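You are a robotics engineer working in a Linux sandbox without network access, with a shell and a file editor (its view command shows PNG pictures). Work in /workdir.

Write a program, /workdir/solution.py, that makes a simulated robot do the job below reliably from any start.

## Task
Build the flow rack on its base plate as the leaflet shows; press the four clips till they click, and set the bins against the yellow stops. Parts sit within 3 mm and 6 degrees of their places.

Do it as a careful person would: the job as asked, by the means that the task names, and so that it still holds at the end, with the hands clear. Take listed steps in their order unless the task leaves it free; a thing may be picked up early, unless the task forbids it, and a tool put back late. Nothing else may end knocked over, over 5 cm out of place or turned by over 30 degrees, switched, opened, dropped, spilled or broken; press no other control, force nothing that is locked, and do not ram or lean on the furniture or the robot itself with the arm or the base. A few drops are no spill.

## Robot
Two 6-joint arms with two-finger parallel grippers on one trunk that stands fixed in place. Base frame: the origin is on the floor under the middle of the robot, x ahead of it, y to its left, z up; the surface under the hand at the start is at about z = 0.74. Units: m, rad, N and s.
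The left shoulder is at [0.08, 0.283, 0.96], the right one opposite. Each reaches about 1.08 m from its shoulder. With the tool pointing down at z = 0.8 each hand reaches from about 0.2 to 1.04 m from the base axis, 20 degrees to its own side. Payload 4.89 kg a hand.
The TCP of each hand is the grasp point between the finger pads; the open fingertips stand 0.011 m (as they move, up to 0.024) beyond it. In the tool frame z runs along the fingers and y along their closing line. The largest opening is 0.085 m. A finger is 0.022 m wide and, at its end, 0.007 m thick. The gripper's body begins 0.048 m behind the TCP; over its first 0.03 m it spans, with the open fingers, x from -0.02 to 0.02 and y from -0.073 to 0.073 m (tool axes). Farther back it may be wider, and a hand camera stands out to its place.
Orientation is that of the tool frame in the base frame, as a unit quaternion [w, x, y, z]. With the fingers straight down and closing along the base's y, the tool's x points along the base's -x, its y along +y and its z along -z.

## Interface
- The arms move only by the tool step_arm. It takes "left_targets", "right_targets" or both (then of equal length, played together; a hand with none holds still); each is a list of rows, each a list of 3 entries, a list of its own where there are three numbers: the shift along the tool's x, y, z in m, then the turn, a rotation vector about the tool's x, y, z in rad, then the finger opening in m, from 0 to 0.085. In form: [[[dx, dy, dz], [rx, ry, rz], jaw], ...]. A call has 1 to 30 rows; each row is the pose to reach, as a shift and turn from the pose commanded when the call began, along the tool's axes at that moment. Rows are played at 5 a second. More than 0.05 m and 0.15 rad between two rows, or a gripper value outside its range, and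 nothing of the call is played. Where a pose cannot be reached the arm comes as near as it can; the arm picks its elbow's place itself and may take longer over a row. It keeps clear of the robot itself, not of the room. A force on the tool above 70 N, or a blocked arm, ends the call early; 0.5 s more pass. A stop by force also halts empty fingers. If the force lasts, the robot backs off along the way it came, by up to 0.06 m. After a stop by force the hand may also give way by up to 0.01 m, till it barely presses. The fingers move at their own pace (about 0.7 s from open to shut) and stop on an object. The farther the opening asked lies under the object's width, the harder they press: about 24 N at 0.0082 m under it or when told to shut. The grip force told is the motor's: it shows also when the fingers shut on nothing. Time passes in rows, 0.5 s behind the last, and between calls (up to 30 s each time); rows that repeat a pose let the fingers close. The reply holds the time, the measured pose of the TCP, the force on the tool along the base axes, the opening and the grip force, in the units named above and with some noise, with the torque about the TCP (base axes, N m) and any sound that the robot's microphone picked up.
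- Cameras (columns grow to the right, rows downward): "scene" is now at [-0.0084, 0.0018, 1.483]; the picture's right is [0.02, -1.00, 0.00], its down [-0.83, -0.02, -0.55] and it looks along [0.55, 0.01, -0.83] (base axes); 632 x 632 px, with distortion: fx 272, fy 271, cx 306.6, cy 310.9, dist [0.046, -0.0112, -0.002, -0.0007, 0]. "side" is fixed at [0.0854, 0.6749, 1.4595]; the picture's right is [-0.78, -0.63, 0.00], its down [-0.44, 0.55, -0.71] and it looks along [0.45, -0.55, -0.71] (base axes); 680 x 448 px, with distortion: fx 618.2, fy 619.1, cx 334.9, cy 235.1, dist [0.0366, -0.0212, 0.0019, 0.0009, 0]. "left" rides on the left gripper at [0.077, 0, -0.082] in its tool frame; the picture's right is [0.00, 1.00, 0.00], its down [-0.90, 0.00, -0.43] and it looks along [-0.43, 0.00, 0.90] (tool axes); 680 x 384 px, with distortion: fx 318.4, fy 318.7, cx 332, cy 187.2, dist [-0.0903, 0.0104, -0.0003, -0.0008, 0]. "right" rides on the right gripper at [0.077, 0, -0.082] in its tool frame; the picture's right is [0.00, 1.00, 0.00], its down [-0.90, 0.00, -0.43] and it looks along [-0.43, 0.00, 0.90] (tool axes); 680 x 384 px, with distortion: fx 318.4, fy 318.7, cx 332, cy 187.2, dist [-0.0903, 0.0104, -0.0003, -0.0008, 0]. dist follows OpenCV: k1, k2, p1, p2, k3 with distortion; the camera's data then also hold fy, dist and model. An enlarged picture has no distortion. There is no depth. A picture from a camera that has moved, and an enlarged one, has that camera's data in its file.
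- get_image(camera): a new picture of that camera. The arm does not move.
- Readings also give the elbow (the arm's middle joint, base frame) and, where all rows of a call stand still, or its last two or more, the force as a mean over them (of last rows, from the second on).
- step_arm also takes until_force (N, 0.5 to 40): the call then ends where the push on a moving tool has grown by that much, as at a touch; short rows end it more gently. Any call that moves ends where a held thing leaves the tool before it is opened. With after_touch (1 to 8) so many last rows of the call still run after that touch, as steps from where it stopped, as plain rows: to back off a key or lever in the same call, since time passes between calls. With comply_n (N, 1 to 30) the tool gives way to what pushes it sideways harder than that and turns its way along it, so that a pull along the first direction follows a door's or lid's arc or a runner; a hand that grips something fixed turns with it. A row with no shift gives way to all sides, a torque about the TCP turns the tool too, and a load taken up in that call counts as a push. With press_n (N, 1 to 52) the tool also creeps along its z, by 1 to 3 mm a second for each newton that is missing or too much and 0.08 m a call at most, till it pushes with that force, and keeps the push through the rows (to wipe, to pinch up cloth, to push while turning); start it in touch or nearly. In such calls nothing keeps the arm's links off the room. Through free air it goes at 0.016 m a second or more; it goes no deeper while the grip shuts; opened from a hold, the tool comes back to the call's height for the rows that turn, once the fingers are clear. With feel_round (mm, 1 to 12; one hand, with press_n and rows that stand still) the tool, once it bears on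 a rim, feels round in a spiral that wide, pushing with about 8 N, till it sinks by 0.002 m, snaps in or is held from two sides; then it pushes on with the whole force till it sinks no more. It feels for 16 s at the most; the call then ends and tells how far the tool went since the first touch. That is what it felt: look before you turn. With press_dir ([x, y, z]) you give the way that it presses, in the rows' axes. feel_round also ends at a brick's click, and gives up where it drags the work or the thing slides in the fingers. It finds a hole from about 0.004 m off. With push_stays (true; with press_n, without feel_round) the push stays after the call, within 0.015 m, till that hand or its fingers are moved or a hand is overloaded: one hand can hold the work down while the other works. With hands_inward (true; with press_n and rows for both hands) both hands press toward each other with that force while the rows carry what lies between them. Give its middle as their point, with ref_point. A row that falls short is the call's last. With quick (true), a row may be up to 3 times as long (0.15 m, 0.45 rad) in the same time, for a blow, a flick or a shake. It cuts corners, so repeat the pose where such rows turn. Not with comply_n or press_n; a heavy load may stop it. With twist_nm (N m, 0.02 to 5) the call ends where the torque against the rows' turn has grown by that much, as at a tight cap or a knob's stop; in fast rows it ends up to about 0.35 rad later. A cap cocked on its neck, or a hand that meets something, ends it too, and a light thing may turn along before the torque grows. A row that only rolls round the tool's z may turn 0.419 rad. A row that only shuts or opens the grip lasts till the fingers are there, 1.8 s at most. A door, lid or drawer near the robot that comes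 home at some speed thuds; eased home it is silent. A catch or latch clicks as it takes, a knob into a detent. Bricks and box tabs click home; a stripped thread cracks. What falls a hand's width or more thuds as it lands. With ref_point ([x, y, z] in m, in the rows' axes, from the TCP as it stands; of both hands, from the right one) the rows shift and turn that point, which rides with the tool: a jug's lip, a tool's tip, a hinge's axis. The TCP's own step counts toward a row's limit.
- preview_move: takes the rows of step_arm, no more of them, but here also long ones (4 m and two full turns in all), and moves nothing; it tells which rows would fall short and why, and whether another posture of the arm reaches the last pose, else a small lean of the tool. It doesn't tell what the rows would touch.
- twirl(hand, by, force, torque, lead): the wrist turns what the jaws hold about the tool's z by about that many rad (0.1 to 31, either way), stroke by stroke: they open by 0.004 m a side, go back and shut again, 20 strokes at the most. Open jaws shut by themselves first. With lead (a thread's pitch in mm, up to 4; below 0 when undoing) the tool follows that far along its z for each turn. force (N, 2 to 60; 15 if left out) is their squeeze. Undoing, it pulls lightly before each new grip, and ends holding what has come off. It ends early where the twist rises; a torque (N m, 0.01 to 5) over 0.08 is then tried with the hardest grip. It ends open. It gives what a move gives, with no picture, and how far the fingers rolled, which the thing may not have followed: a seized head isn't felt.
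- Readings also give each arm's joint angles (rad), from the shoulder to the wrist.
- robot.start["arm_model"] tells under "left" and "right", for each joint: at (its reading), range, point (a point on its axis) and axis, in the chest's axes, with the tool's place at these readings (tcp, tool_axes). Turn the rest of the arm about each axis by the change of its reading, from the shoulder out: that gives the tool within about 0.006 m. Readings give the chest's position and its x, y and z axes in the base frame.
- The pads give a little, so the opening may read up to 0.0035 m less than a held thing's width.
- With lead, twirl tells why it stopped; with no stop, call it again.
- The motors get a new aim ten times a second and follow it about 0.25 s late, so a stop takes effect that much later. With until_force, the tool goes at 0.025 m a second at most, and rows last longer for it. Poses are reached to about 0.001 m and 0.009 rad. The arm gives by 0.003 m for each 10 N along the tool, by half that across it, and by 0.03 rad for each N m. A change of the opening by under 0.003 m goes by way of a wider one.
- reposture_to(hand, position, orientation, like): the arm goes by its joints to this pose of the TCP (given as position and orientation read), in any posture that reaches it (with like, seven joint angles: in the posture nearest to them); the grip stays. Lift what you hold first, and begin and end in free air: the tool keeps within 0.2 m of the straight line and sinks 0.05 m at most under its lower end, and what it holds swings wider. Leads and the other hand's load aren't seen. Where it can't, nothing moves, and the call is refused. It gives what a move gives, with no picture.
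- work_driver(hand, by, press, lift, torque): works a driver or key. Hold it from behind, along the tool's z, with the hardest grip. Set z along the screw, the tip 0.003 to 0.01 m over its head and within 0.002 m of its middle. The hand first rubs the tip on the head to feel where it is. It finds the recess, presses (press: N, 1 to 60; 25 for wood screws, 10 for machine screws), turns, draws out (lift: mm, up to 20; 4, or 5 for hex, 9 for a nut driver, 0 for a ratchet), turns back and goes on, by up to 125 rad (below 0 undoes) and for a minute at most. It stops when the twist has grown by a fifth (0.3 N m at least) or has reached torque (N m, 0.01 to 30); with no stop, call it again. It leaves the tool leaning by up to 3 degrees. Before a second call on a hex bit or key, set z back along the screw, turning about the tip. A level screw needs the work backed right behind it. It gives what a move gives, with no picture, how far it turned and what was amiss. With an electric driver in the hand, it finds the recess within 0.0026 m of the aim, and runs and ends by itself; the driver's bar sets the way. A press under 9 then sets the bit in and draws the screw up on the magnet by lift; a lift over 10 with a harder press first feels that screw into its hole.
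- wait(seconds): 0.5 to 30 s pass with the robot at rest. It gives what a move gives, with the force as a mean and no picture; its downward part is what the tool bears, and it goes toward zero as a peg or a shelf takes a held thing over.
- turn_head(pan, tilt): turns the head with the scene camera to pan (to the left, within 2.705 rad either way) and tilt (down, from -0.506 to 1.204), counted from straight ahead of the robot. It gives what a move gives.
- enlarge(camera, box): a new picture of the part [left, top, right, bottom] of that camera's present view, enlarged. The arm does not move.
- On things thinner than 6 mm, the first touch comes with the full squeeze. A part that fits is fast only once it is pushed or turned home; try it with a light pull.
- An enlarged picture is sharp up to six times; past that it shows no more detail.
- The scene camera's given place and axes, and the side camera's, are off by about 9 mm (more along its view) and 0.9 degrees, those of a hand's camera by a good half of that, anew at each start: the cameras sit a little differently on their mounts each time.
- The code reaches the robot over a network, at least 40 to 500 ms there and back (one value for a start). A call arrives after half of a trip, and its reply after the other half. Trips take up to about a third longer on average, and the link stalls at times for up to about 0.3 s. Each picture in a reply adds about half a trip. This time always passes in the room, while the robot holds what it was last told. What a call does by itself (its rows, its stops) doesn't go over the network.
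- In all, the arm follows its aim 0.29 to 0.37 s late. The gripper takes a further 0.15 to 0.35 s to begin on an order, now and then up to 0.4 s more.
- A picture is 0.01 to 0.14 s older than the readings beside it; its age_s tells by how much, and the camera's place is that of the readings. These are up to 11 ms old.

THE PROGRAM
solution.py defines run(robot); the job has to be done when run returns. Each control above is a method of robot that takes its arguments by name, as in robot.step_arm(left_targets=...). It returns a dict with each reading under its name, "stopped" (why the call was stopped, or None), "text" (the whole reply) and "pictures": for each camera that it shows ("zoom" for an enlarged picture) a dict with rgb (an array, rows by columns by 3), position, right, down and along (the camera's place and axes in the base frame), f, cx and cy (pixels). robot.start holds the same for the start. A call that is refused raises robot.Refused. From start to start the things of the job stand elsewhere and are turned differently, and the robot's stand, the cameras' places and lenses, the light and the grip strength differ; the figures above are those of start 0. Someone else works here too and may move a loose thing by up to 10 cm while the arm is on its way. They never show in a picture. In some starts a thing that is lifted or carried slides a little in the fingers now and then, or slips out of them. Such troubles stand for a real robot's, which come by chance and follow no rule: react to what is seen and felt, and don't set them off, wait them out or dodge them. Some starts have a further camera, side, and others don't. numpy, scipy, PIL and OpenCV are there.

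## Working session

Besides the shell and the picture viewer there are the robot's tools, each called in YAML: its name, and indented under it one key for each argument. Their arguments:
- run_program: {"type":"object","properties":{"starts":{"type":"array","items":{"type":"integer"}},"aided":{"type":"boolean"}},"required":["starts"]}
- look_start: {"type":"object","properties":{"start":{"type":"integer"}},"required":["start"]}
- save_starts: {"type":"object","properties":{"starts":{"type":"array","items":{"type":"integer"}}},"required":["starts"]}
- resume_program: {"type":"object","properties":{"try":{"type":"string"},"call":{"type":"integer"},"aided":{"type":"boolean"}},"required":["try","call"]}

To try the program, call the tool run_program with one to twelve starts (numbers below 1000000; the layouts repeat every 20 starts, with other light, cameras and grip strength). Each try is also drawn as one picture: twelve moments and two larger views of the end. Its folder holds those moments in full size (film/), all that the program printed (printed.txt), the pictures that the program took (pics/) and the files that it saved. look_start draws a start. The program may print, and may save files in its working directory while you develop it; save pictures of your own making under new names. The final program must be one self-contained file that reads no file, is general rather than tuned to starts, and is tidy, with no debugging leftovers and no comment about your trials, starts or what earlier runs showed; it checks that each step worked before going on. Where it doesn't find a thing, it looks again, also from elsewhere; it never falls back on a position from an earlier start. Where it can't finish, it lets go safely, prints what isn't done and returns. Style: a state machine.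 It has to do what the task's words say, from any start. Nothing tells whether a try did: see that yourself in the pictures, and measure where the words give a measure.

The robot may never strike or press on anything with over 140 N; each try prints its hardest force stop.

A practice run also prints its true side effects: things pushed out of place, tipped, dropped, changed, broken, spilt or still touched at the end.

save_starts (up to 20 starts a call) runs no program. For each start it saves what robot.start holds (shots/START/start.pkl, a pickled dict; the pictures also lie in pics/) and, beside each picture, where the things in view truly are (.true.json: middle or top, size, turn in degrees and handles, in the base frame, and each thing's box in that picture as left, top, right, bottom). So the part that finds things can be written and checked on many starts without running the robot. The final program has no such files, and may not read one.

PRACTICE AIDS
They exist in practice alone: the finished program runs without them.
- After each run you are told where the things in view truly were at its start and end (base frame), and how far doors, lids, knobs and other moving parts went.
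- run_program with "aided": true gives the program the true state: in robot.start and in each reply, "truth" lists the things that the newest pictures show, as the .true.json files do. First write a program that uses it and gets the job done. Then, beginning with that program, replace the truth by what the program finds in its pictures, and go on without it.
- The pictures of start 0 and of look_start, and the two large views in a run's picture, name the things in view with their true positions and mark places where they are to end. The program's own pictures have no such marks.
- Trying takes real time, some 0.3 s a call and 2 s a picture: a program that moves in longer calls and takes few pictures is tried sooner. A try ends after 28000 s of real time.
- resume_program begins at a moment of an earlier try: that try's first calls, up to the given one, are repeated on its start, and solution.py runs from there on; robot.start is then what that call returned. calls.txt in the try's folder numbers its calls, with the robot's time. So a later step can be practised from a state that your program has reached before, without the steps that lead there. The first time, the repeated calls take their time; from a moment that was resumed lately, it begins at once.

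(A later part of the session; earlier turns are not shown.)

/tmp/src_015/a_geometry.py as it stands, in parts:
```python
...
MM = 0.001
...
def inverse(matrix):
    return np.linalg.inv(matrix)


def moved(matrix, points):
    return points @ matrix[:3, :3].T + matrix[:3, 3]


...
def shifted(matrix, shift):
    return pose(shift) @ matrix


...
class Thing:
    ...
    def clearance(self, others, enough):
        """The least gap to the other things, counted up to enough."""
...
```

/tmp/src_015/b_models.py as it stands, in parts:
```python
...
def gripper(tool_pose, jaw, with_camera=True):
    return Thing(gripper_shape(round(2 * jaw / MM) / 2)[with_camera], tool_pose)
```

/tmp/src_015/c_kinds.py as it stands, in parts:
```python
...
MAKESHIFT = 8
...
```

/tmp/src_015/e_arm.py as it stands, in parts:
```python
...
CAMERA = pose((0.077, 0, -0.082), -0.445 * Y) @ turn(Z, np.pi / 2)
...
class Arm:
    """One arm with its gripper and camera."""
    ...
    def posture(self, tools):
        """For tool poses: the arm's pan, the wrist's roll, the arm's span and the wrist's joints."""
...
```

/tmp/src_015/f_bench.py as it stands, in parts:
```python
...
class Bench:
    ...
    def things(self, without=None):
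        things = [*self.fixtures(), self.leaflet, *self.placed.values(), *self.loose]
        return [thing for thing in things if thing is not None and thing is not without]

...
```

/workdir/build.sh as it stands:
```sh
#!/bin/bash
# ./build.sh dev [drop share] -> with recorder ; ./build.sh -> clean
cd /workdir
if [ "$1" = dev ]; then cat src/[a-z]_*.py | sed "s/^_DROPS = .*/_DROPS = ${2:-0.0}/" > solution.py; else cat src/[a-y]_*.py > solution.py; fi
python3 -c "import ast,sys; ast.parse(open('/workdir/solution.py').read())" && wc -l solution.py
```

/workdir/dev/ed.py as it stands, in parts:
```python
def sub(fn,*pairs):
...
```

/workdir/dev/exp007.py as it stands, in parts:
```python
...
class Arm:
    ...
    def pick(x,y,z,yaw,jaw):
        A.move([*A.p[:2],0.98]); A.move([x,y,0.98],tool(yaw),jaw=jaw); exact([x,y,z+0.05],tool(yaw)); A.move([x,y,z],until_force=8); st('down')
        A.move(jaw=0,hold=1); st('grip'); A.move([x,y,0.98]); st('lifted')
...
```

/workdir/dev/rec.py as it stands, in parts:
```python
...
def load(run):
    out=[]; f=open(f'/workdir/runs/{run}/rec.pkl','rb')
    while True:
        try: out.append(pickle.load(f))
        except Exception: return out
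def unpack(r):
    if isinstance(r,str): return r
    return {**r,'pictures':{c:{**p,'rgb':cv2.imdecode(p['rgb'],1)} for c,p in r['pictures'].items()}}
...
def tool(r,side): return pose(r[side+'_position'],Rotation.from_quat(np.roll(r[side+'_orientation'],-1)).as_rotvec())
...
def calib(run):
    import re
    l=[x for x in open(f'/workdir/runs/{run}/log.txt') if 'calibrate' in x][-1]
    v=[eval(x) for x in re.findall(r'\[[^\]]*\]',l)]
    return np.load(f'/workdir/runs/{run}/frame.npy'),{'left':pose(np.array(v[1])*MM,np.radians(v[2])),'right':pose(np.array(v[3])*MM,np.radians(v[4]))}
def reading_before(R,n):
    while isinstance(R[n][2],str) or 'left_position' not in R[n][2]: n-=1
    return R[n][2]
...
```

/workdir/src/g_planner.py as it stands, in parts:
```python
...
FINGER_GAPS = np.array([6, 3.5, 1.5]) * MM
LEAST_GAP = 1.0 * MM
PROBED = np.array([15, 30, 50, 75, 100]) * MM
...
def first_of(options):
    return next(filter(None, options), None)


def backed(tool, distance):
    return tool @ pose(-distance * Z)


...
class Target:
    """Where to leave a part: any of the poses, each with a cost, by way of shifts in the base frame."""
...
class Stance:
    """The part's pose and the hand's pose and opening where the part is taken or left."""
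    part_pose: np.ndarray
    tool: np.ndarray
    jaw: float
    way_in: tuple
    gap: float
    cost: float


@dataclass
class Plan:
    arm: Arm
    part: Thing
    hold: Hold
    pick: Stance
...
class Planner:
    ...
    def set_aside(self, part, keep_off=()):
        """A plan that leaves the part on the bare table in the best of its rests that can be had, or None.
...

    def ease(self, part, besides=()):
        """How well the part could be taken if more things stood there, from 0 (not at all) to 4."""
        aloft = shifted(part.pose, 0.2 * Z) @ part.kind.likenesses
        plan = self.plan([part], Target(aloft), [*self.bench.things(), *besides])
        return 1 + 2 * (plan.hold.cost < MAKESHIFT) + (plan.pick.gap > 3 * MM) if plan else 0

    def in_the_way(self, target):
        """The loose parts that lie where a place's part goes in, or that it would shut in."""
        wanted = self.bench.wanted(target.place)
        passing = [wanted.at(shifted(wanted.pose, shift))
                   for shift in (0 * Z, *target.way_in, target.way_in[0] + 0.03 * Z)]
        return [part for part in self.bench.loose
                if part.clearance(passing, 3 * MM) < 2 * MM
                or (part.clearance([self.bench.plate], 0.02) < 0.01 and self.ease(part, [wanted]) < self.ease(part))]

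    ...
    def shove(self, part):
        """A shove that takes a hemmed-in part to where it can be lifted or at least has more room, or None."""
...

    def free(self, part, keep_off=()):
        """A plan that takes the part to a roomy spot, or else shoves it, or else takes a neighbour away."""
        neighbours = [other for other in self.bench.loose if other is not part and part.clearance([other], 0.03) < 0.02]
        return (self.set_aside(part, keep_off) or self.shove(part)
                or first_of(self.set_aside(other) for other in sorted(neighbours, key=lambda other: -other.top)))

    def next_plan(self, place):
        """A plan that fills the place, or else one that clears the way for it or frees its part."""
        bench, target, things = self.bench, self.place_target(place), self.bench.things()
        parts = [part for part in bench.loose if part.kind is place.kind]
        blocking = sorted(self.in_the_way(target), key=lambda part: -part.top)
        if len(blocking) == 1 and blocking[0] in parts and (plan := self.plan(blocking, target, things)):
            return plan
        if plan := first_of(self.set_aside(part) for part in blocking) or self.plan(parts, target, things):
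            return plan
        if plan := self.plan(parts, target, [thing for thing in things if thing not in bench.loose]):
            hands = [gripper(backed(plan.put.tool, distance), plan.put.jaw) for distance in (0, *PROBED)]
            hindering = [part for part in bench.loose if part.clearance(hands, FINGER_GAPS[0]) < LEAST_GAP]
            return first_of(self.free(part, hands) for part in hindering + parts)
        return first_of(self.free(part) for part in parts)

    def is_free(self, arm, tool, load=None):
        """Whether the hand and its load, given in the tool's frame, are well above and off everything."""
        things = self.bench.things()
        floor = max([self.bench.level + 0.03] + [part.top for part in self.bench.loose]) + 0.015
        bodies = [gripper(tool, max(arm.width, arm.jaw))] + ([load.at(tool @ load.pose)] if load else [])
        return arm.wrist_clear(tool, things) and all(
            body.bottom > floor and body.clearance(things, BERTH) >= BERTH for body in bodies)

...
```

```bash
cd /workdir/dev && python3 - <<'EOF'
from ed import sub
sub('g_planner.py',
'''    gap: float
    cost: float

''','''    gap: float
    cost: float

    @property
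    def hands(self):
        """The hand at the stance and on its way there."""
        return [gripper(backed(self.tool, distance), self.jaw) for distance in (0, *PROBED)]

''',
('    def ease(self','    def in_the_way(self'),
'''    def lift(self, part, things):
        """A plan that merely lifts the part from among the things, or None."""
        return self.plan([part], Target(shifted(part.pose, 0.2 * Z) @ part.kind.likenesses), things)

    def ease(self, part, besides=()):
        """How well the part could be taken if more things stood there, from 0 (not at all) to 4."""
        plan = self.lift(part, [*self.bench.things(), *besides])
        return 1 + 2 * (plan.hold.cost < MAKESHIFT) + (plan.pick.gap > 3 * MM) if plan else 0

''',
('    def free(self','    def next_plan'),
'''    def uncover(self, part, neighbour):
        """A plan that takes the neighbour away if that gives a hand room at the part, or None."""
        plan = self.lift(part, self.bench.things(without=neighbour))
        return plan and self.set_aside(neighbour, plan.pick.hands)

    def free(self, parts, keep_off=()):
        """A plan that takes one of the parts to a roomy spot, or else makes room round one of them."""
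        def pairs(distance):
            return [(part, other) for other in sorted(self.bench.loose, key=lambda other: -other.top)
                    for part in parts if other is not part and part.clearance([other], distance) < distance]

        return (first_of(self.set_aside(part, keep_off) for part in parts)
                or first_of(self.uncover(part, other) for part, other in pairs(0.07))
                or first_of(self.shove(part) for part in parts)
                or first_of(self.set_aside(other) for _, other in pairs(0.02)))

''',
('            hands = [gripper(backed(plan.put.tool','    def is_free'),
'''            hands = plan.put.hands
            hindering = [part for part in bench.loose if part.clearance(hands, FINGER_GAPS[0]) < LEAST_GAP]
            return self.free(hindering, hands) or self.free(parts, hands)
        return self.free(parts)

''')
EOF
grep -n "def clearance" -A16 ../src/a_geometry.py
export OMP_NUM_THREADS=1; time (seq 0 19 | xargs -P2 -I{} sh -c 'python3 fake.py {} 2>&1 | tail -4 | sed "s/^/[{}] /"')
```

```text
252:    def clearance(self, others, enough):
253-        """The least gap to the other things, counted up to enough."""
254-        gap = enough
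255-        for other in others:
256-            reach = max(gap, 0)
257-            if max(*(other.bounds[0] - self.bounds[1]), *(self.bounds[0] - other.bounds[1])) > reach:
258-                continue
259-            points = moved(inverse(other.pose) @ self.pose, self.shape.probes)
260-            near = ((points > other.shape.low - reach) & (points < other.shape.high + reach)).all(1)
261-            if near.any():
262-                gap = min(gap, other.shape.distance(points[near]).min())
263-        return gap
[1] END None sign 19 484.8 9.351589679718018
[0] 0 aside rail for saddle (back left)
[0] 0 aside clip for clip (front right)
[0] END None sign 19 460.2 13.181185960769653
[2] 2 aside rail for saddle (back right)
[2] END None sign 19 465.2 8.367563486099243
[4] END None sign 19 365.6 5.468635320663452
[3] END None sign 19 353.0 12.204157829284668
[6] END None sign 19 419.4 8.555637836456299
[5] END None sign 19 409.6 18.103485345840454
[7] END None sign 19 389.2 11.27427363395691
[9] END None sign 19 455.2 13.487815141677856
[10] END None sign 19 409.6 11.06521224975586
[11] END None sign 19 445.6 9.221231937408447
[12] END None sign 19 403.0 13.806730270385742
[8] 8 aside track for rail (back)
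[8] END None sign 19 427.6 60.09342575073242
[13] END None sign 19 460.2 13.785761833190918
[14] END None sign 19 447.0 10.616865873336792
[16] 16 aside clip for clip (front right)
[16] END None sign 19 446.6 11.596083641052246
[15] END None sign 19 375.2 17.625077724456787
[18] END None sign 19 405.0 7.886398077011108
[17] END None sign 19 368.4 13.489124298095703
[19] END None sign 19 415.8 7.976384162902832
real	2m28.606s
user	4m36.936s
sys	0m2.154s
```

```bash
cd /workdir && ./build.sh dev && rm -rf /tmp/src_016 && cp -r src /tmp/src_016; df -h /workdir | tail -1
```

```text
2297 solution.py
/dev/vda        252G  3.6G   78G   5% /
```

run_program:
  starts: [25,32,38,37,33,28,22,36]
  aided: true

```text
start 25: the program ran to its end; ended at 909 s after 389 calls; force stops 0; side effects: none; picture: runs/015_start25/film.png
truly, at the start (base frame, m): long cream post middle [0.331, -0.19, 0.787], turned 97.0 degrees; black pipe saddle middle [0.263, -0.242, 0.762], turned -4.0 degrees; long cream post middle [0.323, -0.531, 0.787], turned -89.0 degrees; black pipe saddle middle [0.233, -0.421, 0.762], turned -11.0 degrees; short blue post middle [0.358, -0.249, 0.775], turned -28.0 degrees; black pipe saddle middle [0.264, -0.182, 0.762], turned -79.0 degrees; short blue post middle [0.356, -0.444, 0.775], turned -92.0 degrees; black pipe saddle middle [0.255, -0.519, 0.762], turned -62.0 degrees; grey pipe rail middle [0.478, -0.257, 0.762], turned -56.0 degrees; grey pipe rail middle [0.486, -0.5, 0.76], turned 0.0 degrees; white glide track middle [0.504, -0.1, 0.759], turned 83.0 degrees; small red bin middle [0.349, -0.096, 0.761], turned -6.0 degrees; white glide track middle [0.489, -0.575, 0.759], turned -89.0 degrees; small yellow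 bin middle [0.331, -0.62, 0.761], turned 0.0 degrees; green sign middle [0.256, -0.34, 0.766], turned -90.0 degrees; steel pipe clip middle [0.315, -0.308, 0.753], turned -78.0 degrees
truly, at the end (base frame, m): long cream post middle [0.561, -0.255, 0.795], turned 78.0 degrees; black pipe saddle middle [0.561, -0.425, 0.845], turned -90.0 degrees; long cream post middle [0.561, -0.425, 0.795], turned -52.0 degrees; black pipe saddle middle [0.432, -0.425, 0.82], turned -90.0 degrees; short blue post middle [0.431, -0.255, 0.783], turned -40.0 degrees; black pipe saddle middle [0.561, -0.255, 0.845], turned -90.0 degrees; short blue post middle [0.431, -0.425, 0.783], turned -70.0 degrees; black pipe saddle middle [0.431, -0.255, 0.82], turned 90.0 degrees; grey pipe rail middle [0.431, -0.34, 0.836], turned 90.0 degrees; grey pipe rail middle [0.561, -0.34, 0.861], turned 90.0 degrees; white glide track middle [0.493, -0.377, 0.862], turned -90.0 degrees; small red bin middle [0.438, -0.304, 0.876], turned -90.0 degrees; white glide track middle [0.493, -0.304, 0.862], turned -90.0 degrees; small yellow bin middle [0.438, -0.377, 0.876], turned -90.0 degrees; green sign middle [0.39, -0.34, 0.771], turned 90.0 degrees; steel pipe clip middle [0.561, -0.425, 0.866], turned -90.0 degrees
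The flow rack is built.

start 32: the program ran to its end; ended at 791 s after 476 calls; force stops 0; side effects: none; picture: runs/015_start32/film.png
truly, at the start (base frame, m): long cream post middle [0.445, 0.002, 0.787], turned -91.0 degrees; black pipe saddle middle [0.284, -0.187, 0.762], turned -104.0 degrees; long cream post middle [0.335, -0.378, 0.787], turned 160.0 degrees; black pipe saddle middle [0.247, -0.403, 0.762], turned 8.0 degrees; short blue post middle [0.223, -0.283, 0.775], turned 51.0 degrees; black pipe saddle middle [0.267, -0.128, 0.762], turned -99.0 degrees; short blue post middle [0.363, -0.31, 0.775], turned -38.0 degrees; black pipe saddle middle [0.367, -0.442, 0.762], turned -95.0 degrees; grey pipe rail middle [0.486, -0.13, 0.76], turned 0.0 degrees; grey pipe rail middle [0.481, -0.346, 0.762], turned -61.0 degrees; white glide track middle [0.574, -0.042, 0.759], turned -95.0 degrees; small red bin middle [0.351, -0.055, 0.761], turned 16.0 degrees; white glide track middle [0.49, -0.547, 0.759], turned -62.0 degrees; small yellow bin middle [0.348, -0.545, 0.761], turned 1.0 degrees; green sign middle [0.256, -0.29, 0.766], turned -90.0 degrees; steel pipe clip middle [0.356, -0.192, 0.753], turned 14.0 degrees
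truly, at the end (base frame, m): long cream post middle [0.561, -0.205, 0.795], turned -109.0 degrees; black pipe saddle middle [0.284, -0.187, 0.762], turned -104.0 degrees; long cream post middle [0.561, -0.375, 0.795], turned 171.0 degrees; black pipe saddle middle [0.247, -0.403, 0.762], turned 8.0 degrees; short blue post middle [0.223, -0.283, 0.775], turned 51.0 degrees; black pipe saddle middle [0.267, -0.128, 0.762], turned -99.0 degrees; short blue post middle [0.431, -0.205, 0.783], turned -26.0 degrees; black pipe saddle middle [0.367, -0.442, 0.762], turned -95.0 degrees; grey pipe rail middle [0.486, -0.13, 0.76], turned 0.0 degrees; grey pipe rail middle [0.481, -0.346, 0.762], turned -61.0 degrees; white glide track middle [0.574, -0.042, 0.759], turned -95.0 degrees; small red bin middle [0.351, -0.055, 0.761], turned 16.0 degrees; white glide track middle [0.49, -0.547, 0.759], turned -62.0 degrees; small yellow bin middle [0.348, -0.545, 0.761], turned 1.0 degrees; green sign middle [0.256, -0.29, 0.766], turned -90.0 degrees; steel pipe clip middle [0.356, -0.192, 0.753], turned 14.0 degrees
cream post (back right), carry: stopped in row 7 (right hand): the held thing left the tool; the commanded pose is now the measured one
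blue post (front right): the blue post is not where it was
blue post (front right): the blue post is not where it was
blue post (front right): the blue post is not where it was
blue post (front right): the blue post is not where it was
blue post (front right): the blue post is not where it was
blue post (front right): the blue post is not where it was
blue post (front right): the blue post is not where it was
blue post (front right): the blue post is not where it was
blue post (front right): the blue post is not where it was
blue post (front right): the blue post is not where it was
blue post (front right): the blue post is not where it was
blue post (front right): the blue post is not where it was
blue post (front right): the blue post is not where it was
blue post (front right): the blue post is not where it was
blue post (front right): the blue post is not where it was
blue post (front right): the blue post is not where it was
Not done: blue post (front right), saddle (back left), saddle (back right), saddle (front left), saddle (front right), rail (back), rail (front), clip (back left), clip (back right), clip (front left), clip (front right), track (left), track (right), yellow bin (right), red bin (left), sign (front slot).

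start 38: the program ran to its end; ended at 1089 s after 445 calls; force stops 0; side effects: none; picture: runs/015_start38/film.png
truly, at the start (base frame, m): long cream post middle [0.338, -0.138, 0.787], turned 106.0 degrees; black pipe saddle middle [0.276, -0.179, 0.762], turned 27.0 degrees; long cream post middle [0.237, -0.567, 0.787], turned -1.0 degrees; black pipe saddle middle [0.264, -0.453, 0.762], turned 111.0 degrees; short blue post middle [0.34, -0.205, 0.775], turned -60.0 degrees; black pipe saddle middle [0.278, -0.1, 0.762], turned -93.0 degrees; short blue post middle [0.357, -0.369, 0.775], turned -155.0 degrees; black pipe saddle middle [0.333, -0.431, 0.762], turned -104.0 degrees; grey pipe rail middle [0.493, -0.314, 0.762], turned -92.0 degrees; grey pipe rail middle [0.486, -0.45, 0.76], turned 0.0 degrees; white glide track middle [0.496, -0.042, 0.759], turned -89.0 degrees; small red bin middle [0.35, -0.05, 0.761], turned -3.0 degrees; white glide track middle [0.494, -0.545, 0.759], turned -93.0 degrees; small yellow bin middle [0.315, -0.52, 0.761], turned 91.0 degrees; green sign middle [0.256, -0.29, 0.766], turned -90.0 degrees; steel pipe clip middle [0.301, -0.365, 0.753], turned -83.0 degrees
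truly, at the end (base frame, m): long cream post middle [0.561, -0.205, 0.795], turned 98.0 degrees; black pipe saddle middle [0.561, -0.374, 0.845], turned -90.0 degrees; long cream post middle [0.561, -0.375, 0.795], turned 35.0 degrees; black pipe saddle middle [0.432, -0.374, 0.82], turned 89.0 degrees; short blue post middle [0.431, -0.205, 0.783], turned -57.0 degrees; black pipe saddle middle [0.561, -0.205, 0.845], turned -90.0 degrees; short blue post middle [0.431, -0.375, 0.783], turned -164.0 degrees; black pipe saddle middle [0.432, -0.205, 0.82], turned 90.0 degrees; grey pipe rail middle [0.561, -0.291, 0.861], turned -90.0 degrees; grey pipe rail middle [0.432, -0.29, 0.836], turned 90.0 degrees; white glide track middle [0.493, -0.253, 0.862], turned -90.0 degrees; small red bin middle [0.437, -0.252, 0.876], turned -90.0 degrees; white glide track middle [0.493, -0.326, 0.862], turned -90.0 degrees; small yellow bin middle [0.438, -0.326, 0.876], turned -89.0 degrees; green sign middle [0.39, -0.29, 0.771], turned 90.0 degrees; steel pipe clip middle [0.432, -0.374, 0.841], turned -90.0 degrees
sign (front slot): stopped 11 mm above its place
The flow rack is built.

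start 37: the program ran to its end; ended at 779 s after 384 calls; force stops 0; side effects: none; picture: runs/015_start37/film.png
truly, at the start (base frame, m): long cream post middle [0.274, -0.108, 0.787], turned 170.0 degrees; black pipe saddle middle [0.262, 0.104, 0.762], turned -179.0 degrees; long cream post middle [0.341, -0.115, 0.787], turned 20.0 degrees; black pipe saddle middle [0.251, -0.275, 0.762], turned -122.0 degrees; short blue post middle [0.386, 0.251, 0.775], turned -13.0 degrees; black pipe saddle middle [0.251, 0.18, 0.762], turned -87.0 degrees; short blue post middle [0.22, -0.044, 0.775], turned -60.0 degrees; black pipe saddle middle [0.225, -0.167, 0.762], turned 116.0 degrees; grey pipe rail middle [0.486, 0.17, 0.76], turned 0.0 degrees; grey pipe rail middle [0.496, -0.029, 0.762], turned 106.0 degrees; white glide track middle [0.515, 0.242, 0.759], turned -91.0 degrees; small red bin middle [0.333, 0.15, 0.761], turned -170.0 degrees; white glide track middle [0.495, -0.24, 0.759], turned -93.0 degrees; small yellow bin middle [0.341, -0.208, 0.761], turned 0.0 degrees; green sign middle [0.256, 0.01, 0.766], turned -90.0 degrees; steel pipe clip middle [0.354, 0.046, 0.753], turned 24.0 degrees
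truly, at the end (base frame, m): long cream post middle [0.561, -0.075, 0.795], turned -173.0 degrees; black pipe saddle middle [0.561, 0.095, 0.845], turned 90.0 degrees; long cream post middle [0.561, 0.095, 0.795], turned 41.0 degrees; black pipe saddle middle [0.432, -0.075, 0.82], turned -90.0 degrees; short blue post middle [0.431, 0.095, 0.783], turned -36.0 degrees; black pipe saddle middle [0.561, -0.075, 0.845], turned -90.0 degrees; short blue post middle [0.431, -0.075, 0.783], turned -66.0 degrees; black pipe saddle middle [0.432, 0.095, 0.82], turned 90.0 degrees; grey pipe rail middle [0.432, 0.01, 0.836], turned 90.0 degrees; grey pipe rail middle [0.561, 0.01, 0.861], turned 90.0 degrees; white glide track middle [0.494, -0.026, 0.862], turned -90.0 degrees; small red bin middle [0.438, 0.046, 0.876], turned -90.0 degrees; white glide track middle [0.493, 0.047, 0.862], turned -90.0 degrees; small yellow bin middle [0.439, -0.026, 0.876], turned -90.0 degrees; green sign middle [0.39, 0.01, 0.771], turned 90.0 degrees; steel pipe clip middle [0.561, 0.095, 0.866], turned -91.0 degrees
The flow rack is built.

start 33: the program ran to its end; ended at 1268 s after 602 calls; force stops 2, the hardest at 70 N; side effects: none; picture: runs/015_start33/film.png
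truly, at the start (base frame, m): long cream post middle [0.577, -0.081, 0.787], turned -176.0 degrees; black pipe saddle middle [0.462, -0.104, 0.762], turned -35.0 degrees; long cream post middle [0.813, -0.322, 0.787], turned 131.0 degrees; black pipe saddle middle [0.604, -0.234, 0.762], turned -130.0 degrees; short blue post middle [0.337, 0.044, 0.775], turned -103.0 degrees; black pipe saddle middle [0.408, -0.051, 0.762], turned -155.0 degrees; short blue post middle [0.692, -0.195, 0.775], turned -17.0 degrees; black pipe saddle middle [0.653, -0.309, 0.762], turned 27.0 degrees; grey pipe rail middle [0.577, 0.11, 0.76], turned 45.0 degrees; grey pipe rail middle [0.758, 0.004, 0.762], turned 104.0 degrees; white glide track middle [0.538, 0.186, 0.759], turned 147.0 degrees; small red bin middle [0.423, 0.06, 0.761], turned 48.0 degrees; white glide track middle [0.891, -0.154, 0.759], turned -17.0 degrees; small yellow bin middle [0.753, -0.269, 0.761], turned 49.0 degrees; green sign middle [0.527, -0.165, 0.766], turned -45.0 degrees; steel pipe clip middle [0.514, -0.047, 0.753], turned -12.0 degrees
truly, at the end (base frame, m): long cream post middle [0.683, 0.11, 0.795], turned -145.0 degrees; black pipe saddle middle [0.683, 0.11, 0.845], turned -45.0 degrees; long cream post middle [0.803, -0.01, 0.795], turned 153.0 degrees; black pipe saddle middle [0.712, -0.102, 0.82], turned 135.0 degrees; short blue post middle [0.591, 0.018, 0.783], turned -122.0 degrees; black pipe saddle middle [0.804, -0.01, 0.845], turned 135.0 degrees; short blue post middle [0.712, -0.102, 0.783], turned -11.0 degrees; black pipe saddle middle [0.591, 0.019, 0.82], turned -45.0 degrees; grey pipe rail middle [0.652, -0.041, 0.836], turned 135.0 degrees; grey pipe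 rail middle [0.745, 0.049, 0.861], turned 135.0 degrees; white glide track middle [0.669, 0.029, 0.862], turned -45.0 degrees; small red bin middle [0.63, -0.011, 0.876], turned -45.0 degrees; white glide track middle [0.721, -0.023, 0.862], turned -45.0 degrees; small yellow bin middle [0.681, -0.062, 0.876], turned -45.0 degrees; green sign middle [0.623, -0.071, 0.771], turned 135.0 degrees; steel pipe clip middle [0.804, -0.01, 0.866], turned -45.0 degrees
saddle (front left), choose: stopped in row 21 (left hand): the force on the tool passed its limit at 70 N (the readings are from after the stop); the commanded pose is now the measured one
saddle (front left), search: stopped in row 14 (left hand): the arm was blocked (hand on something outside); the commanded pose is now the measured one
clip (front left), choose: stopped in row 21 (left hand): the force on the tool passed its limit at 70 N (the readings are from after the stop); the commanded pose is now the measured one
red bin (left): stopped 12 mm above its place
red bin (left): stopped 11 mm above its place
sign (front slot): stopped 10 mm above its place
sign (front slot): stopped 8 mm above its place
sign (front slot): stopped 10 mm above its place
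sign (front slot): stopped 8 mm above its place
sign (front slot): stopped 8 mm above its place
sign (front slot): stopped 9 mm above its place
sign (front slot), seat: the part does not go in
sign (front slot): stopped 9 mm above its place
sign (front slot): stopped 9 mm above its place
sign (front slot): stopped 11 mm above its place
rack, inspect: stopped in row 27 (left hand): the arm was blocked; the commanded pose is now the measured one
rack, search: stopped in row 5 (left hand): the arm was blocked; the commanded pose is now the measured one
rack, survey: stopped in row 3 (left hand): the arm was blocked; the commanded pose is now the measured one
The flow rack is built.

start 28: the program ran to its end; ended at 1810 s after 742 calls; force stops 0; side effects: none; picture: runs/015_start28/film.png
truly, at the start (base frame, m): long cream post middle [0.564, 0.119, 0.787], turned 166.0 degrees; black pipe saddle middle [0.395, -0.002, 0.762], turned 25.0 degrees; long cream post middle [0.784, -0.276, 0.787], turned -43.0 degrees; black pipe saddle middle [0.545, -0.22, 0.762], turned 144.0 degrees; short blue post middle [0.525, 0.081, 0.775], turned -24.0 degrees; black pipe saddle middle [0.469, -0.022, 0.762], turned 114.0 degrees; short blue post middle [0.62, -0.196, 0.775], turned 56.0 degrees; black pipe saddle middle [0.671, -0.312, 0.762], turned 40.0 degrees; grey pipe rail middle [0.733, -0.07, 0.754], turned 45.0 degrees; grey pipe rail middle [0.768, -0.081, 0.76], turned 45.0 degrees; white glide track middle [0.481, 0.221, 0.759], turned -42.0 degrees; small red bin middle [0.386, 0.102, 0.761], turned 45.0 degrees; white glide track middle [0.833, -0.144, 0.759], turned -50.0 degrees; small yellow bin middle [0.721, -0.234, 0.761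], turned 34.0 degrees; green sign middle [0.492, -0.13, 0.766], turned -45.0 degrees; steel pipe clip middle [0.536, -0.044, 0.753], turned -57.0 degrees
truly, at the end (base frame, m): long cream post middle [0.648, 0.146, 0.795], turned 171.0 degrees; black pipe saddle middle [0.556, 0.054, 0.82], turned -45.0 degrees; long cream post middle [0.768, 0.025, 0.795], turned -19.0 degrees; black pipe saddle middle [0.648, 0.145, 0.845], turned 135.0 degrees; short blue post middle [0.556, 0.054, 0.783], turned -34.0 degrees; black pipe saddle middle [0.768, 0.025, 0.845], turned 135.0 degrees; short blue post middle [0.676, -0.066, 0.783], turned 69.0 degrees; black pipe saddle middle [0.677, -0.066, 0.82], turned -45.0 degrees; grey pipe rail middle [0.617, -0.007, 0.836], turned 135.0 degrees; grey pipe rail middle [0.709, 0.084, 0.861], turned -45.0 degrees; white glide track middle [0.633, 0.064, 0.862], turned -45.0 degrees; small red bin middle [0.594, 0.024, 0.876], turned -45.0 degrees; white glide track middle [0.686, 0.012, 0.862], turned -45.0 degrees; small yellow bin middle [0.646, -0.028, 0.876], turned -45.0 degrees; green sign middle [0.587, -0.036, 0.771], turned 135.0 degrees; steel pipe clip middle [0.677, -0.066, 0.841], turned -45.0 degrees
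rail (back), search: stopped in row 4 (left hand): the arm was blocked; the commanded pose is now the measured one
rack, inspect: stopped in row 5 (left hand): the arm was blocked; the commanded pose is now the measured one
rack, search: stopped in row 3 (left hand): the arm was blocked; the commanded pose is now the measured one
sign (front slot): not seen in its place
sign (front slot): the sign is not where it was
sign (front slot), grasp: the fingers closed to 60 mm
The flow rack is built.

start 22: the program ran to its end; ended at 966 s after 457 calls; force stops 0; side effects: none; picture: runs/015_start22/film.png
truly, at the start (base frame, m): long cream post middle [0.5, -0.119, 0.787], turned 31.0 degrees; black pipe saddle middle [0.519, 0.036, 0.762], turned 119.0 degrees; long cream post middle [0.403, 0.012, 0.787], turned 44.0 degrees; black pipe saddle middle [0.594, -0.175, 0.762], turned -56.0 degrees; short blue post middle [0.481, 0.076, 0.775], turned -55.0 degrees; black pipe saddle middle [0.344, 0.086, 0.762], turned -43.0 degrees; short blue post middle [0.595, -0.082, 0.775], turned -28.0 degrees; black pipe saddle middle [0.639, -0.223, 0.762], turned 106.0 degrees; grey pipe rail middle [0.542, 0.216, 0.76], turned 45.0 degrees; grey pipe rail middle [0.716, 0.071, 0.762], turned 107.0 degrees; white glide track middle [0.512, 0.309, 0.759], turned -37.0 degrees; small red bin middle [0.389, 0.169, 0.761], turned 42.0 degrees; white glide track middle [0.877, -0.057, 0.759], turned -33.0 degrees; small yellow bin middle [0.691, -0.137, 0.761], turned 75.0 degrees; green sign middle [0.492, -0.059, 0.766], turned -45.0 degrees; steel pipe clip middle [0.483, -0.003, 0.753], turned -135.0 degrees
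truly, at the end (base frame, m): long cream post middle [0.648, 0.216, 0.795], turned 68.0 degrees; black pipe saddle middle [0.556, 0.124, 0.82], turned 135.0 degrees; long cream post middle [0.768, 0.096, 0.795], turned 70.0 degrees; black pipe saddle middle [0.768, 0.096, 0.845], turned -45.0 degrees; short blue post middle [0.676, 0.004, 0.783], turned -59.0 degrees; black pipe saddle middle [0.648, 0.216, 0.845], turned -45.0 degrees; short blue post middle [0.556, 0.124, 0.783], turned -11.0 degrees; black pipe saddle middle [0.676, 0.004, 0.82], turned 135.0 degrees; grey pipe rail middle [0.617, 0.064, 0.836], turned 135.0 degrees; grey pipe rail middle [0.708, 0.157, 0.861], turned 135.0 degrees; white glide track middle [0.635, 0.134, 0.862], turned -45.0 degrees; small red bin middle [0.597, 0.094, 0.876], turned -45.0 degrees; white glide track middle [0.687, 0.082, 0.862], turned -45.0 degrees; small yellow bin middle [0.647, 0.043, 0.876], turned -45.0 degrees; green sign middle [0.588, 0.036, 0.771], turned 135.0 degrees; steel pipe clip middle [0.556, 0.124, 0.841], turned 135.0 degrees
saddle (back left), grasp: the fingers closed to 30 mm
saddle (front right): not seen in its place
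red bin (left): stopped 12 mm above its place
red bin (left): stopped 12 mm above its place
red bin (left): stopped 12 mm above its place
The flow rack is built.

start 36: the program ran to its end; ended at 963 s after 446 calls; force stops 0; side effects: none; picture: runs/015_start36/film.png
truly, at the start (base frame, m): long cream post middle [0.563, 0.045, 0.787], turned 123.0 degrees; black pipe saddle middle [0.522, 0.079, 0.762], turned -38.0 degrees; long cream post middle [0.73, -0.101, 0.787], turned -151.0 degrees; black pipe saddle middle [0.622, -0.135, 0.762], turned 77.0 degrees; short blue post middle [0.365, 0.133, 0.775], turned -40.0 degrees; black pipe saddle middle [0.507, -0.004, 0.762], turned -31.0 degrees; short blue post middle [0.691, -0.052, 0.775], turned -49.0 degrees; black pipe saddle middle [0.692, -0.184, 0.762], turned -40.0 degrees; grey pipe rail middle [0.612, 0.216, 0.76], turned 45.0 degrees; grey pipe rail middle [0.839, -0.01, 0.76], turned 45.0 degrees; white glide track middle [0.577, 0.273, 0.759], turned -45.0 degrees; small red bin middle [0.456, 0.172, 0.761], turned 31.0 degrees; white glide track middle [0.904, -0.083, 0.759], turned -65.0 degrees; small yellow bin middle [0.809, -0.208, 0.761], turned 61.0 degrees; green sign middle [0.563, -0.059, 0.766], turned -45.0 degrees; steel pipe clip middle [0.611, 0.026, 0.753], turned -42.0 degrees
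truly, at the end (base frame, m): long cream post middle [0.718, 0.216, 0.795], turned 150.0 degrees; black pipe saddle middle [0.839, 0.096, 0.845], turned -45.0 degrees; long cream post middle [0.839, 0.096, 0.795], turned -134.0 degrees; black pipe saddle middle [0.627, 0.125, 0.82], turned 135.0 degrees; short blue post middle [0.626, 0.125, 0.783], turned -33.0 degrees; black pipe saddle middle [0.719, 0.216, 0.845], turned -45.0 degrees; short blue post middle [0.747, 0.004, 0.783], turned -46.0 degrees; black pipe saddle middle [0.747, 0.004, 0.82], turned -45.0 degrees; grey pipe rail middle [0.778, 0.156, 0.861], turned 135.0 degrees; grey pipe rail middle [0.687, 0.065, 0.836], turned 135.0 degrees; white glide track middle [0.704, 0.134, 0.862], turned -45.0 degrees; small red bin middle [0.666, 0.094, 0.876], turned -45.0 degrees; white glide track middle [0.756, 0.082, 0.862], turned -45.0 degrees; small yellow bin middle [0.717, 0.042, 0.876], turned -45.0 degrees; green sign middle [0.657, 0.035, 0.771], turned 135.0 degrees; steel pipe clip middle [0.747, 0.004, 0.841], turned -45.0 degrees
red bin (left): stopped 12 mm above its place
sign (front slot), grasp: the hand touched something on its way
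The flow rack is built.
```

```bash
cd /workdir; grep -n '!!' runs/015_start33/log.txt runs/015_start28/log.txt | cut -c1-200; cd dev; cat rec.py | head -60
```

```text
runs/015_start33/log.txt:52:#163    373+6   c0.9  choose   saddle (front left) >!!Halted: stopped in row 21 (left hand): the force on the tool passed its limit at 70 N (the readings are from after the
runs/015_start33/log.txt:54:#165    379+16  c0.4  search   >!!Halted: stopped in row 14 (left hand): the arm was blocked (hand on something outside); the commanded pose is now the measured one lack []
runs/015_start33/log.txt:106:#311    668+5   c0.6  choose   clip (front left) >!!Halted: stopped in row 21 (left hand): the force on the tool passed its limit at 70 N (the readings are from after the 
runs/015_start33/log.txt:178:#488   1027+7   c0.0  seat     >!!Halted: the part does not go in off [18.8, 1.0, 57.1] [-0.2, 0.1, -0.0] F[-0.4, -0.7, -0.1] click False
runs/015_start33/log.txt:200:#537   1124+30  c0.3  inspect  >!!Halted: stopped in row 27 (left hand): the arm was blocked; the commanded pose is now the measured one cre0.88/0.3 cre0.91/0.2 blu0.88/0.
runs/015_start33/log.txt:202:#547   1154+2   c0.1  search   >!!Halted: stopped in row 5 (left hand): the arm was blocked; the commanded pose is now the measured one lack [] 
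runs/015_start33/log.txt:205:#549   1156+1   c0.0  survey   >!!Halted: stopped in row 3 (left hand): the arm was blocked; the commanded pose is now the measured one lack [] 
runs/015_start28/log.txt:71:#213    501+128 c29.9 search   >!!Halted: stopped in row 4 (left hand): the arm was blocked; the commanded pose is now the measured one lack [('clip', 1)] 
runs/015_start28/log.txt:191:#582   1397+20  c0.2  inspect  >!!Halted: stopped in row 5 (left hand): the arm was blocked; the commanded pose is now the measured one cre0.90/0.5 cre0.89/0.4 blu0.88/0.6
runs/015_start28/log.txt:193:#588   1417+2   c0.1  search   >!!Halted: stopped in row 3 (left hand): the arm was blocked; the commanded pose is now the measured one lack [] 
runs/015_start28/log.txt:206:#682   1649+9   c0.0  grasp    >!!Halted: the fingers closed to 60 mm w60.0
from lib import *
import sys
def load(run):
    out=[]; f=open(f'/workdir/runs/{run}/rec.pkl','rb')
    while True:
        try: out.append(pickle.load(f))
        except Exception: return out
def unpack(r):
    if isinstance(r,str): return r
    return {**r,'pictures':{c:{**p,'rgb':cv2.imdecode(p['rgb'],1)} for c,p in r['pictures'].items()}}
def pic(R,n): return next(iter(unpack(R[n][2])['pictures'].values()))
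def tool(r,side): return pose(r[side+'_position'],Rotation.from_quat(np.roll(r[side+'_orientation'],-1)).as_rotvec())
def calls(R,a,b):
    for n in range(a,b+1):
        name,kw,r=R[n]
        if isinstance(r,str): print(n,name,'REFUSED',r[:200]); continue
        if name=='step_arm':
            s='left' if 'left_targets' in kw else 'right'; rows=kw[s+'_targets']
            print(n,f"t{r['t']:.0f}",s[0],len(rows),'rows',(np.array(rows[-1][0])*1000).round(1),f'j{rows[-1][2]*1000:.0f}',{k:v for k,v in kw.items() if 'targets' not in k} or '','->',(np.array(r[s+'_position'])*1000).round(1),'F',np.round(r[s+'_ft_force'],1),f"w{r[s+'_grip_width']*1000:.1f}",(r['stopped'] or '')[:70],r.get('heard') or '')
        elif name=='preview_move': print(n,name,r['text'][:150].replace('\n',' '))
        else: print(n,name,kw)
class Stop(BaseException): pass
class Replay:
    class Refused(Exception): pass
    def __init__(s,R,until): s.R=R; s.n=0; s.until=until; s.start=unpack(R[0][2]); s.t=0
    def __getattr__(s,name):
        def call(**kw):
            if s.n>=s.until or s.n+1>=len(s.R): raise Stop
            s.n+=1; nm,k,r=s.R[s.n]
            if nm!=name: print('DIVERGED',s.n,nm,name); raise Stop
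            if isinstance(r,str): raise s.Refused(r)
            return unpack(r)
        return call
def calib(run):
    import re
    l=[x for x in open(f'/workdir/runs/{run}/log.txt') if 'calibrate' in x][-1]
    v=[eval(x) for x in re.findall(r'\[[^\]]*\]',l)]
    return np.load(f'/workdir/runs/{run}/frame.npy'),{'left':pose(np.array(v[1])*MM,np.radians(v[2])),'right':pose(np.array(v[3])*MM,np.radians(v[4]))}
def reading_before(R,n):
    while isinstance(R[n][2],str) or 'left_position' not in R[n][2]: n-=1
    return R[n][2]
def view_at(R,n,mounts):
    side=R[n][1]['camera']; r=reading_before(R,n); p=pic(R,n); T=tool(r,side)
    told=camera_pose_of(p); told[:3,3]=moved(T,CAMERA[:3,3])
    v=View(p,told,[gripper(T,float(np.clip(r[side+'_grip_width'],0,.085)),False)],mounts[side]); v.tool=T; v.side=side; return v
def truth(R,n):
    while n>=0 and (isinstance(R[n][2],str) or not R[n][2].get('truth')): n-=1
    return R[n][2]['truth']
def save(ims,cols=2,fn='/tmp/a.png',w=None):
    if w: ims=[cv2.resize(i,(w,int(i.shape[0]*w/i.shape[1])),interpolation=cv2.INTER_AREA) for i in ims]
    sheet(ims,cols,fn)
if __name__=='__main__':
    R=load(sys.argv[1])
    if sys.argv[2]=='p':
        ims=[]
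        for n in map(int,sys.argv[3:]):
            im=pic(R,n)['rgb'].copy(); cv2.putText(im,str(n),(5,20),0,0.7,(255,255,0),2); ims.append(im)
        save(ims,2 if len(ims)>1 else 1,w=680)
    else: calls(R,int(sys.argv[2]),int(sys.argv[3]))
KINDS={k.name:k for k in [*KIT,LEAFLET,PLATE]}
```

View /workdir/runs/015_start33/film.png

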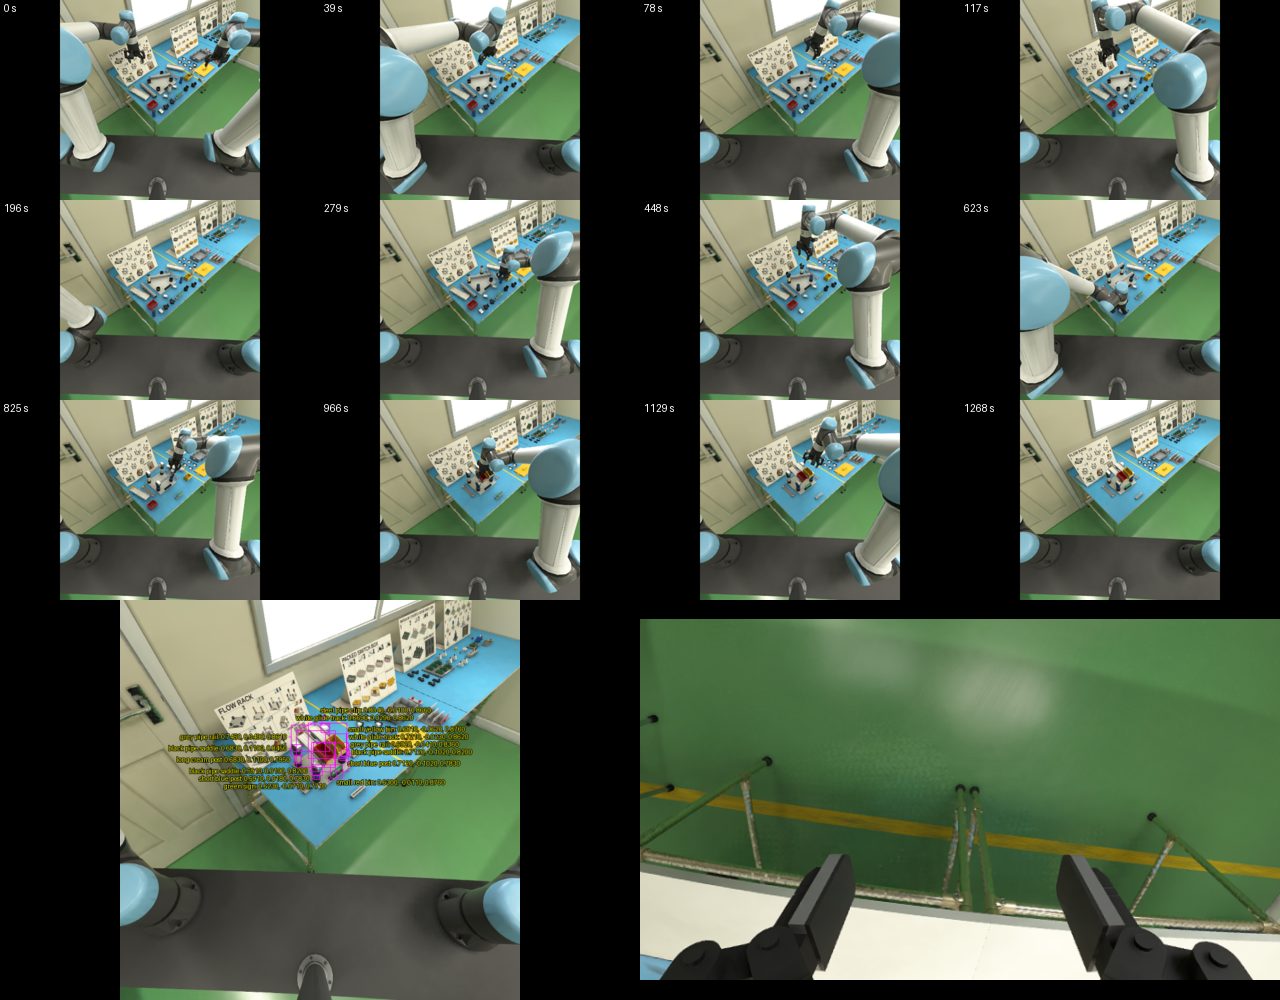

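```bash
cd /workdir/dev; export OMP_NUM_THREADS=1; python3 - <<'EOF'
from rec import *
for run in ('015_start33','015_start28'):
    R=load(run); F,M=calib(run)
    class Rb: start=unpack(R[0][2])
    arm=Arm(Rb,'left'); print(run,'shoulder',moved(inverse(F),arm.shoulder), 'rest',moved(inverse(F),arm.rest[:3,3]))
    for n,(nm,kw,r) in enumerate(R):
        if nm=='step_arm' and r['stopped'] and 'as much' not in r['stopped']:
            T=tool(r,'left'); T0=tool(reading_before(R,n-1),'left')
            print(n,r['stopped'][11:75],'from',T0[:3,3].round(2),'at',T[:3,3].round(3),'rackframe tcp',moved(inverse(F),T[:3,3]).round(3),'links x',[round(moved(inverse(F),p)[0],3) for p in (*arm.posture(T)[3],np.array(r['left_elbow']),moved(T,CAMERA[:3,3]))],np.round(r['left_ft_force']))
EOF
```

```text
015_start33 shoulder [-0.1569  0.7441  0.2204] rest [-0.1023  1.0898  0.3904]
165 row 21 (left hand): the force on the tool passed its limit at 70 from [ 0.8  -0.01  0.96] at [0.765 0.556 1.065] rackframe tcp [0.437 0.341 0.325] links x [np.float64(0.433), np.float64(0.341), np.float64(0.395), np.float64(0.031), np.float64(0.381)] [ 0. -1. -1.]
174 row 14 (left hand): the arm was blocked (hand on something outsi from [0.8  0.09 0.98] at [0.783 0.476 1.058] rackframe tcp [0.393 0.272 0.318] links x [np.float64(0.447), np.float64(0.356), np.float64(0.411), np.float64(0.052), np.float64(0.415)] [-0.  0.  1.]
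313 row 21 (left hand): the force on the tool passed its limit at 70 from [ 0.8  -0.01  0.98] at [0.767 0.554 1.065] rackframe tcp [0.438 0.339 0.325] links x [np.float64(0.429), np.float64(0.337), np.float64(0.392), np.float64(0.031), np.float64(0.38)] [-2. -0. -0.]
547 row 27 (left hand): the arm was blocked; the commanded pose is n from [-0.15  0.7   1.13] at [0.39  0.838 1.084] rackframe tcp [0.372 0.806 0.345] links x [np.float64(0.448), np.float64(0.36), np.float64(0.311), np.float64(-0.05), np.float64(0.397)] [-1. -1.  0.]
549 row 5 (left hand): the arm was blocked; the commanded pose is no from [0.39 0.84 1.08] at [0.446 0.806 1.083] rackframe tcp [0.389 0.744 0.343] links x [np.float64(0.46), np.float64(0.368), np.float64(0.332), np.float64(-0.041), np.float64(0.396)] [ 0. -0.  1.]
551 row 3 (left hand): the arm was blocked; the commanded pose is no from [0.45 0.81 1.08] at [0.455 0.799 1.084] rackframe tcp [0.391 0.732 0.344] links x [np.float64(0.46), np.float64(0.368), np.float64(0.334), np.float64(-0.042), np.float64(0.395)] [-0. -1.  1.]
015_start28 shoulder [-0.1558  0.6947  0.2204] rest [-0.1012  1.0404  0.3904]
247 row 4 (left hand): the arm was blocked; the commanded pose is no from [0.45 0.84 1.12] at [0.482 0.81  1.123] rackframe tcp [0.419 0.672 0.384] links x [np.float64(0.455), np.float64(0.359), np.float64(0.327), np.float64(-0.051), np.float64(0.372)] [ 0.  0. -0.]
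588 row 5 (left hand): the arm was blocked; the commanded pose is no from [0.44 0.82 1.1 ] at [0.509 0.77  1.095] rackframe tcp [0.409 0.625 0.356] links x [np.float64(0.462), np.float64(0.365), np.float64(0.352), np.float64(-0.038), np.float64(0.401)] [0. 0. 1.]
590 row 3 (left hand): the arm was blocked; the commanded pose is no from [0.51 0.77 1.1 ] at [0.504 0.759 1.094] rackframe tcp [0.398 0.62  0.355] links x [np.float64(0.45), np.float64(0.353), np.float64(0.34), np.float64(-0.048), np.float64(0.389)] [ 0.  1. -0.]
```

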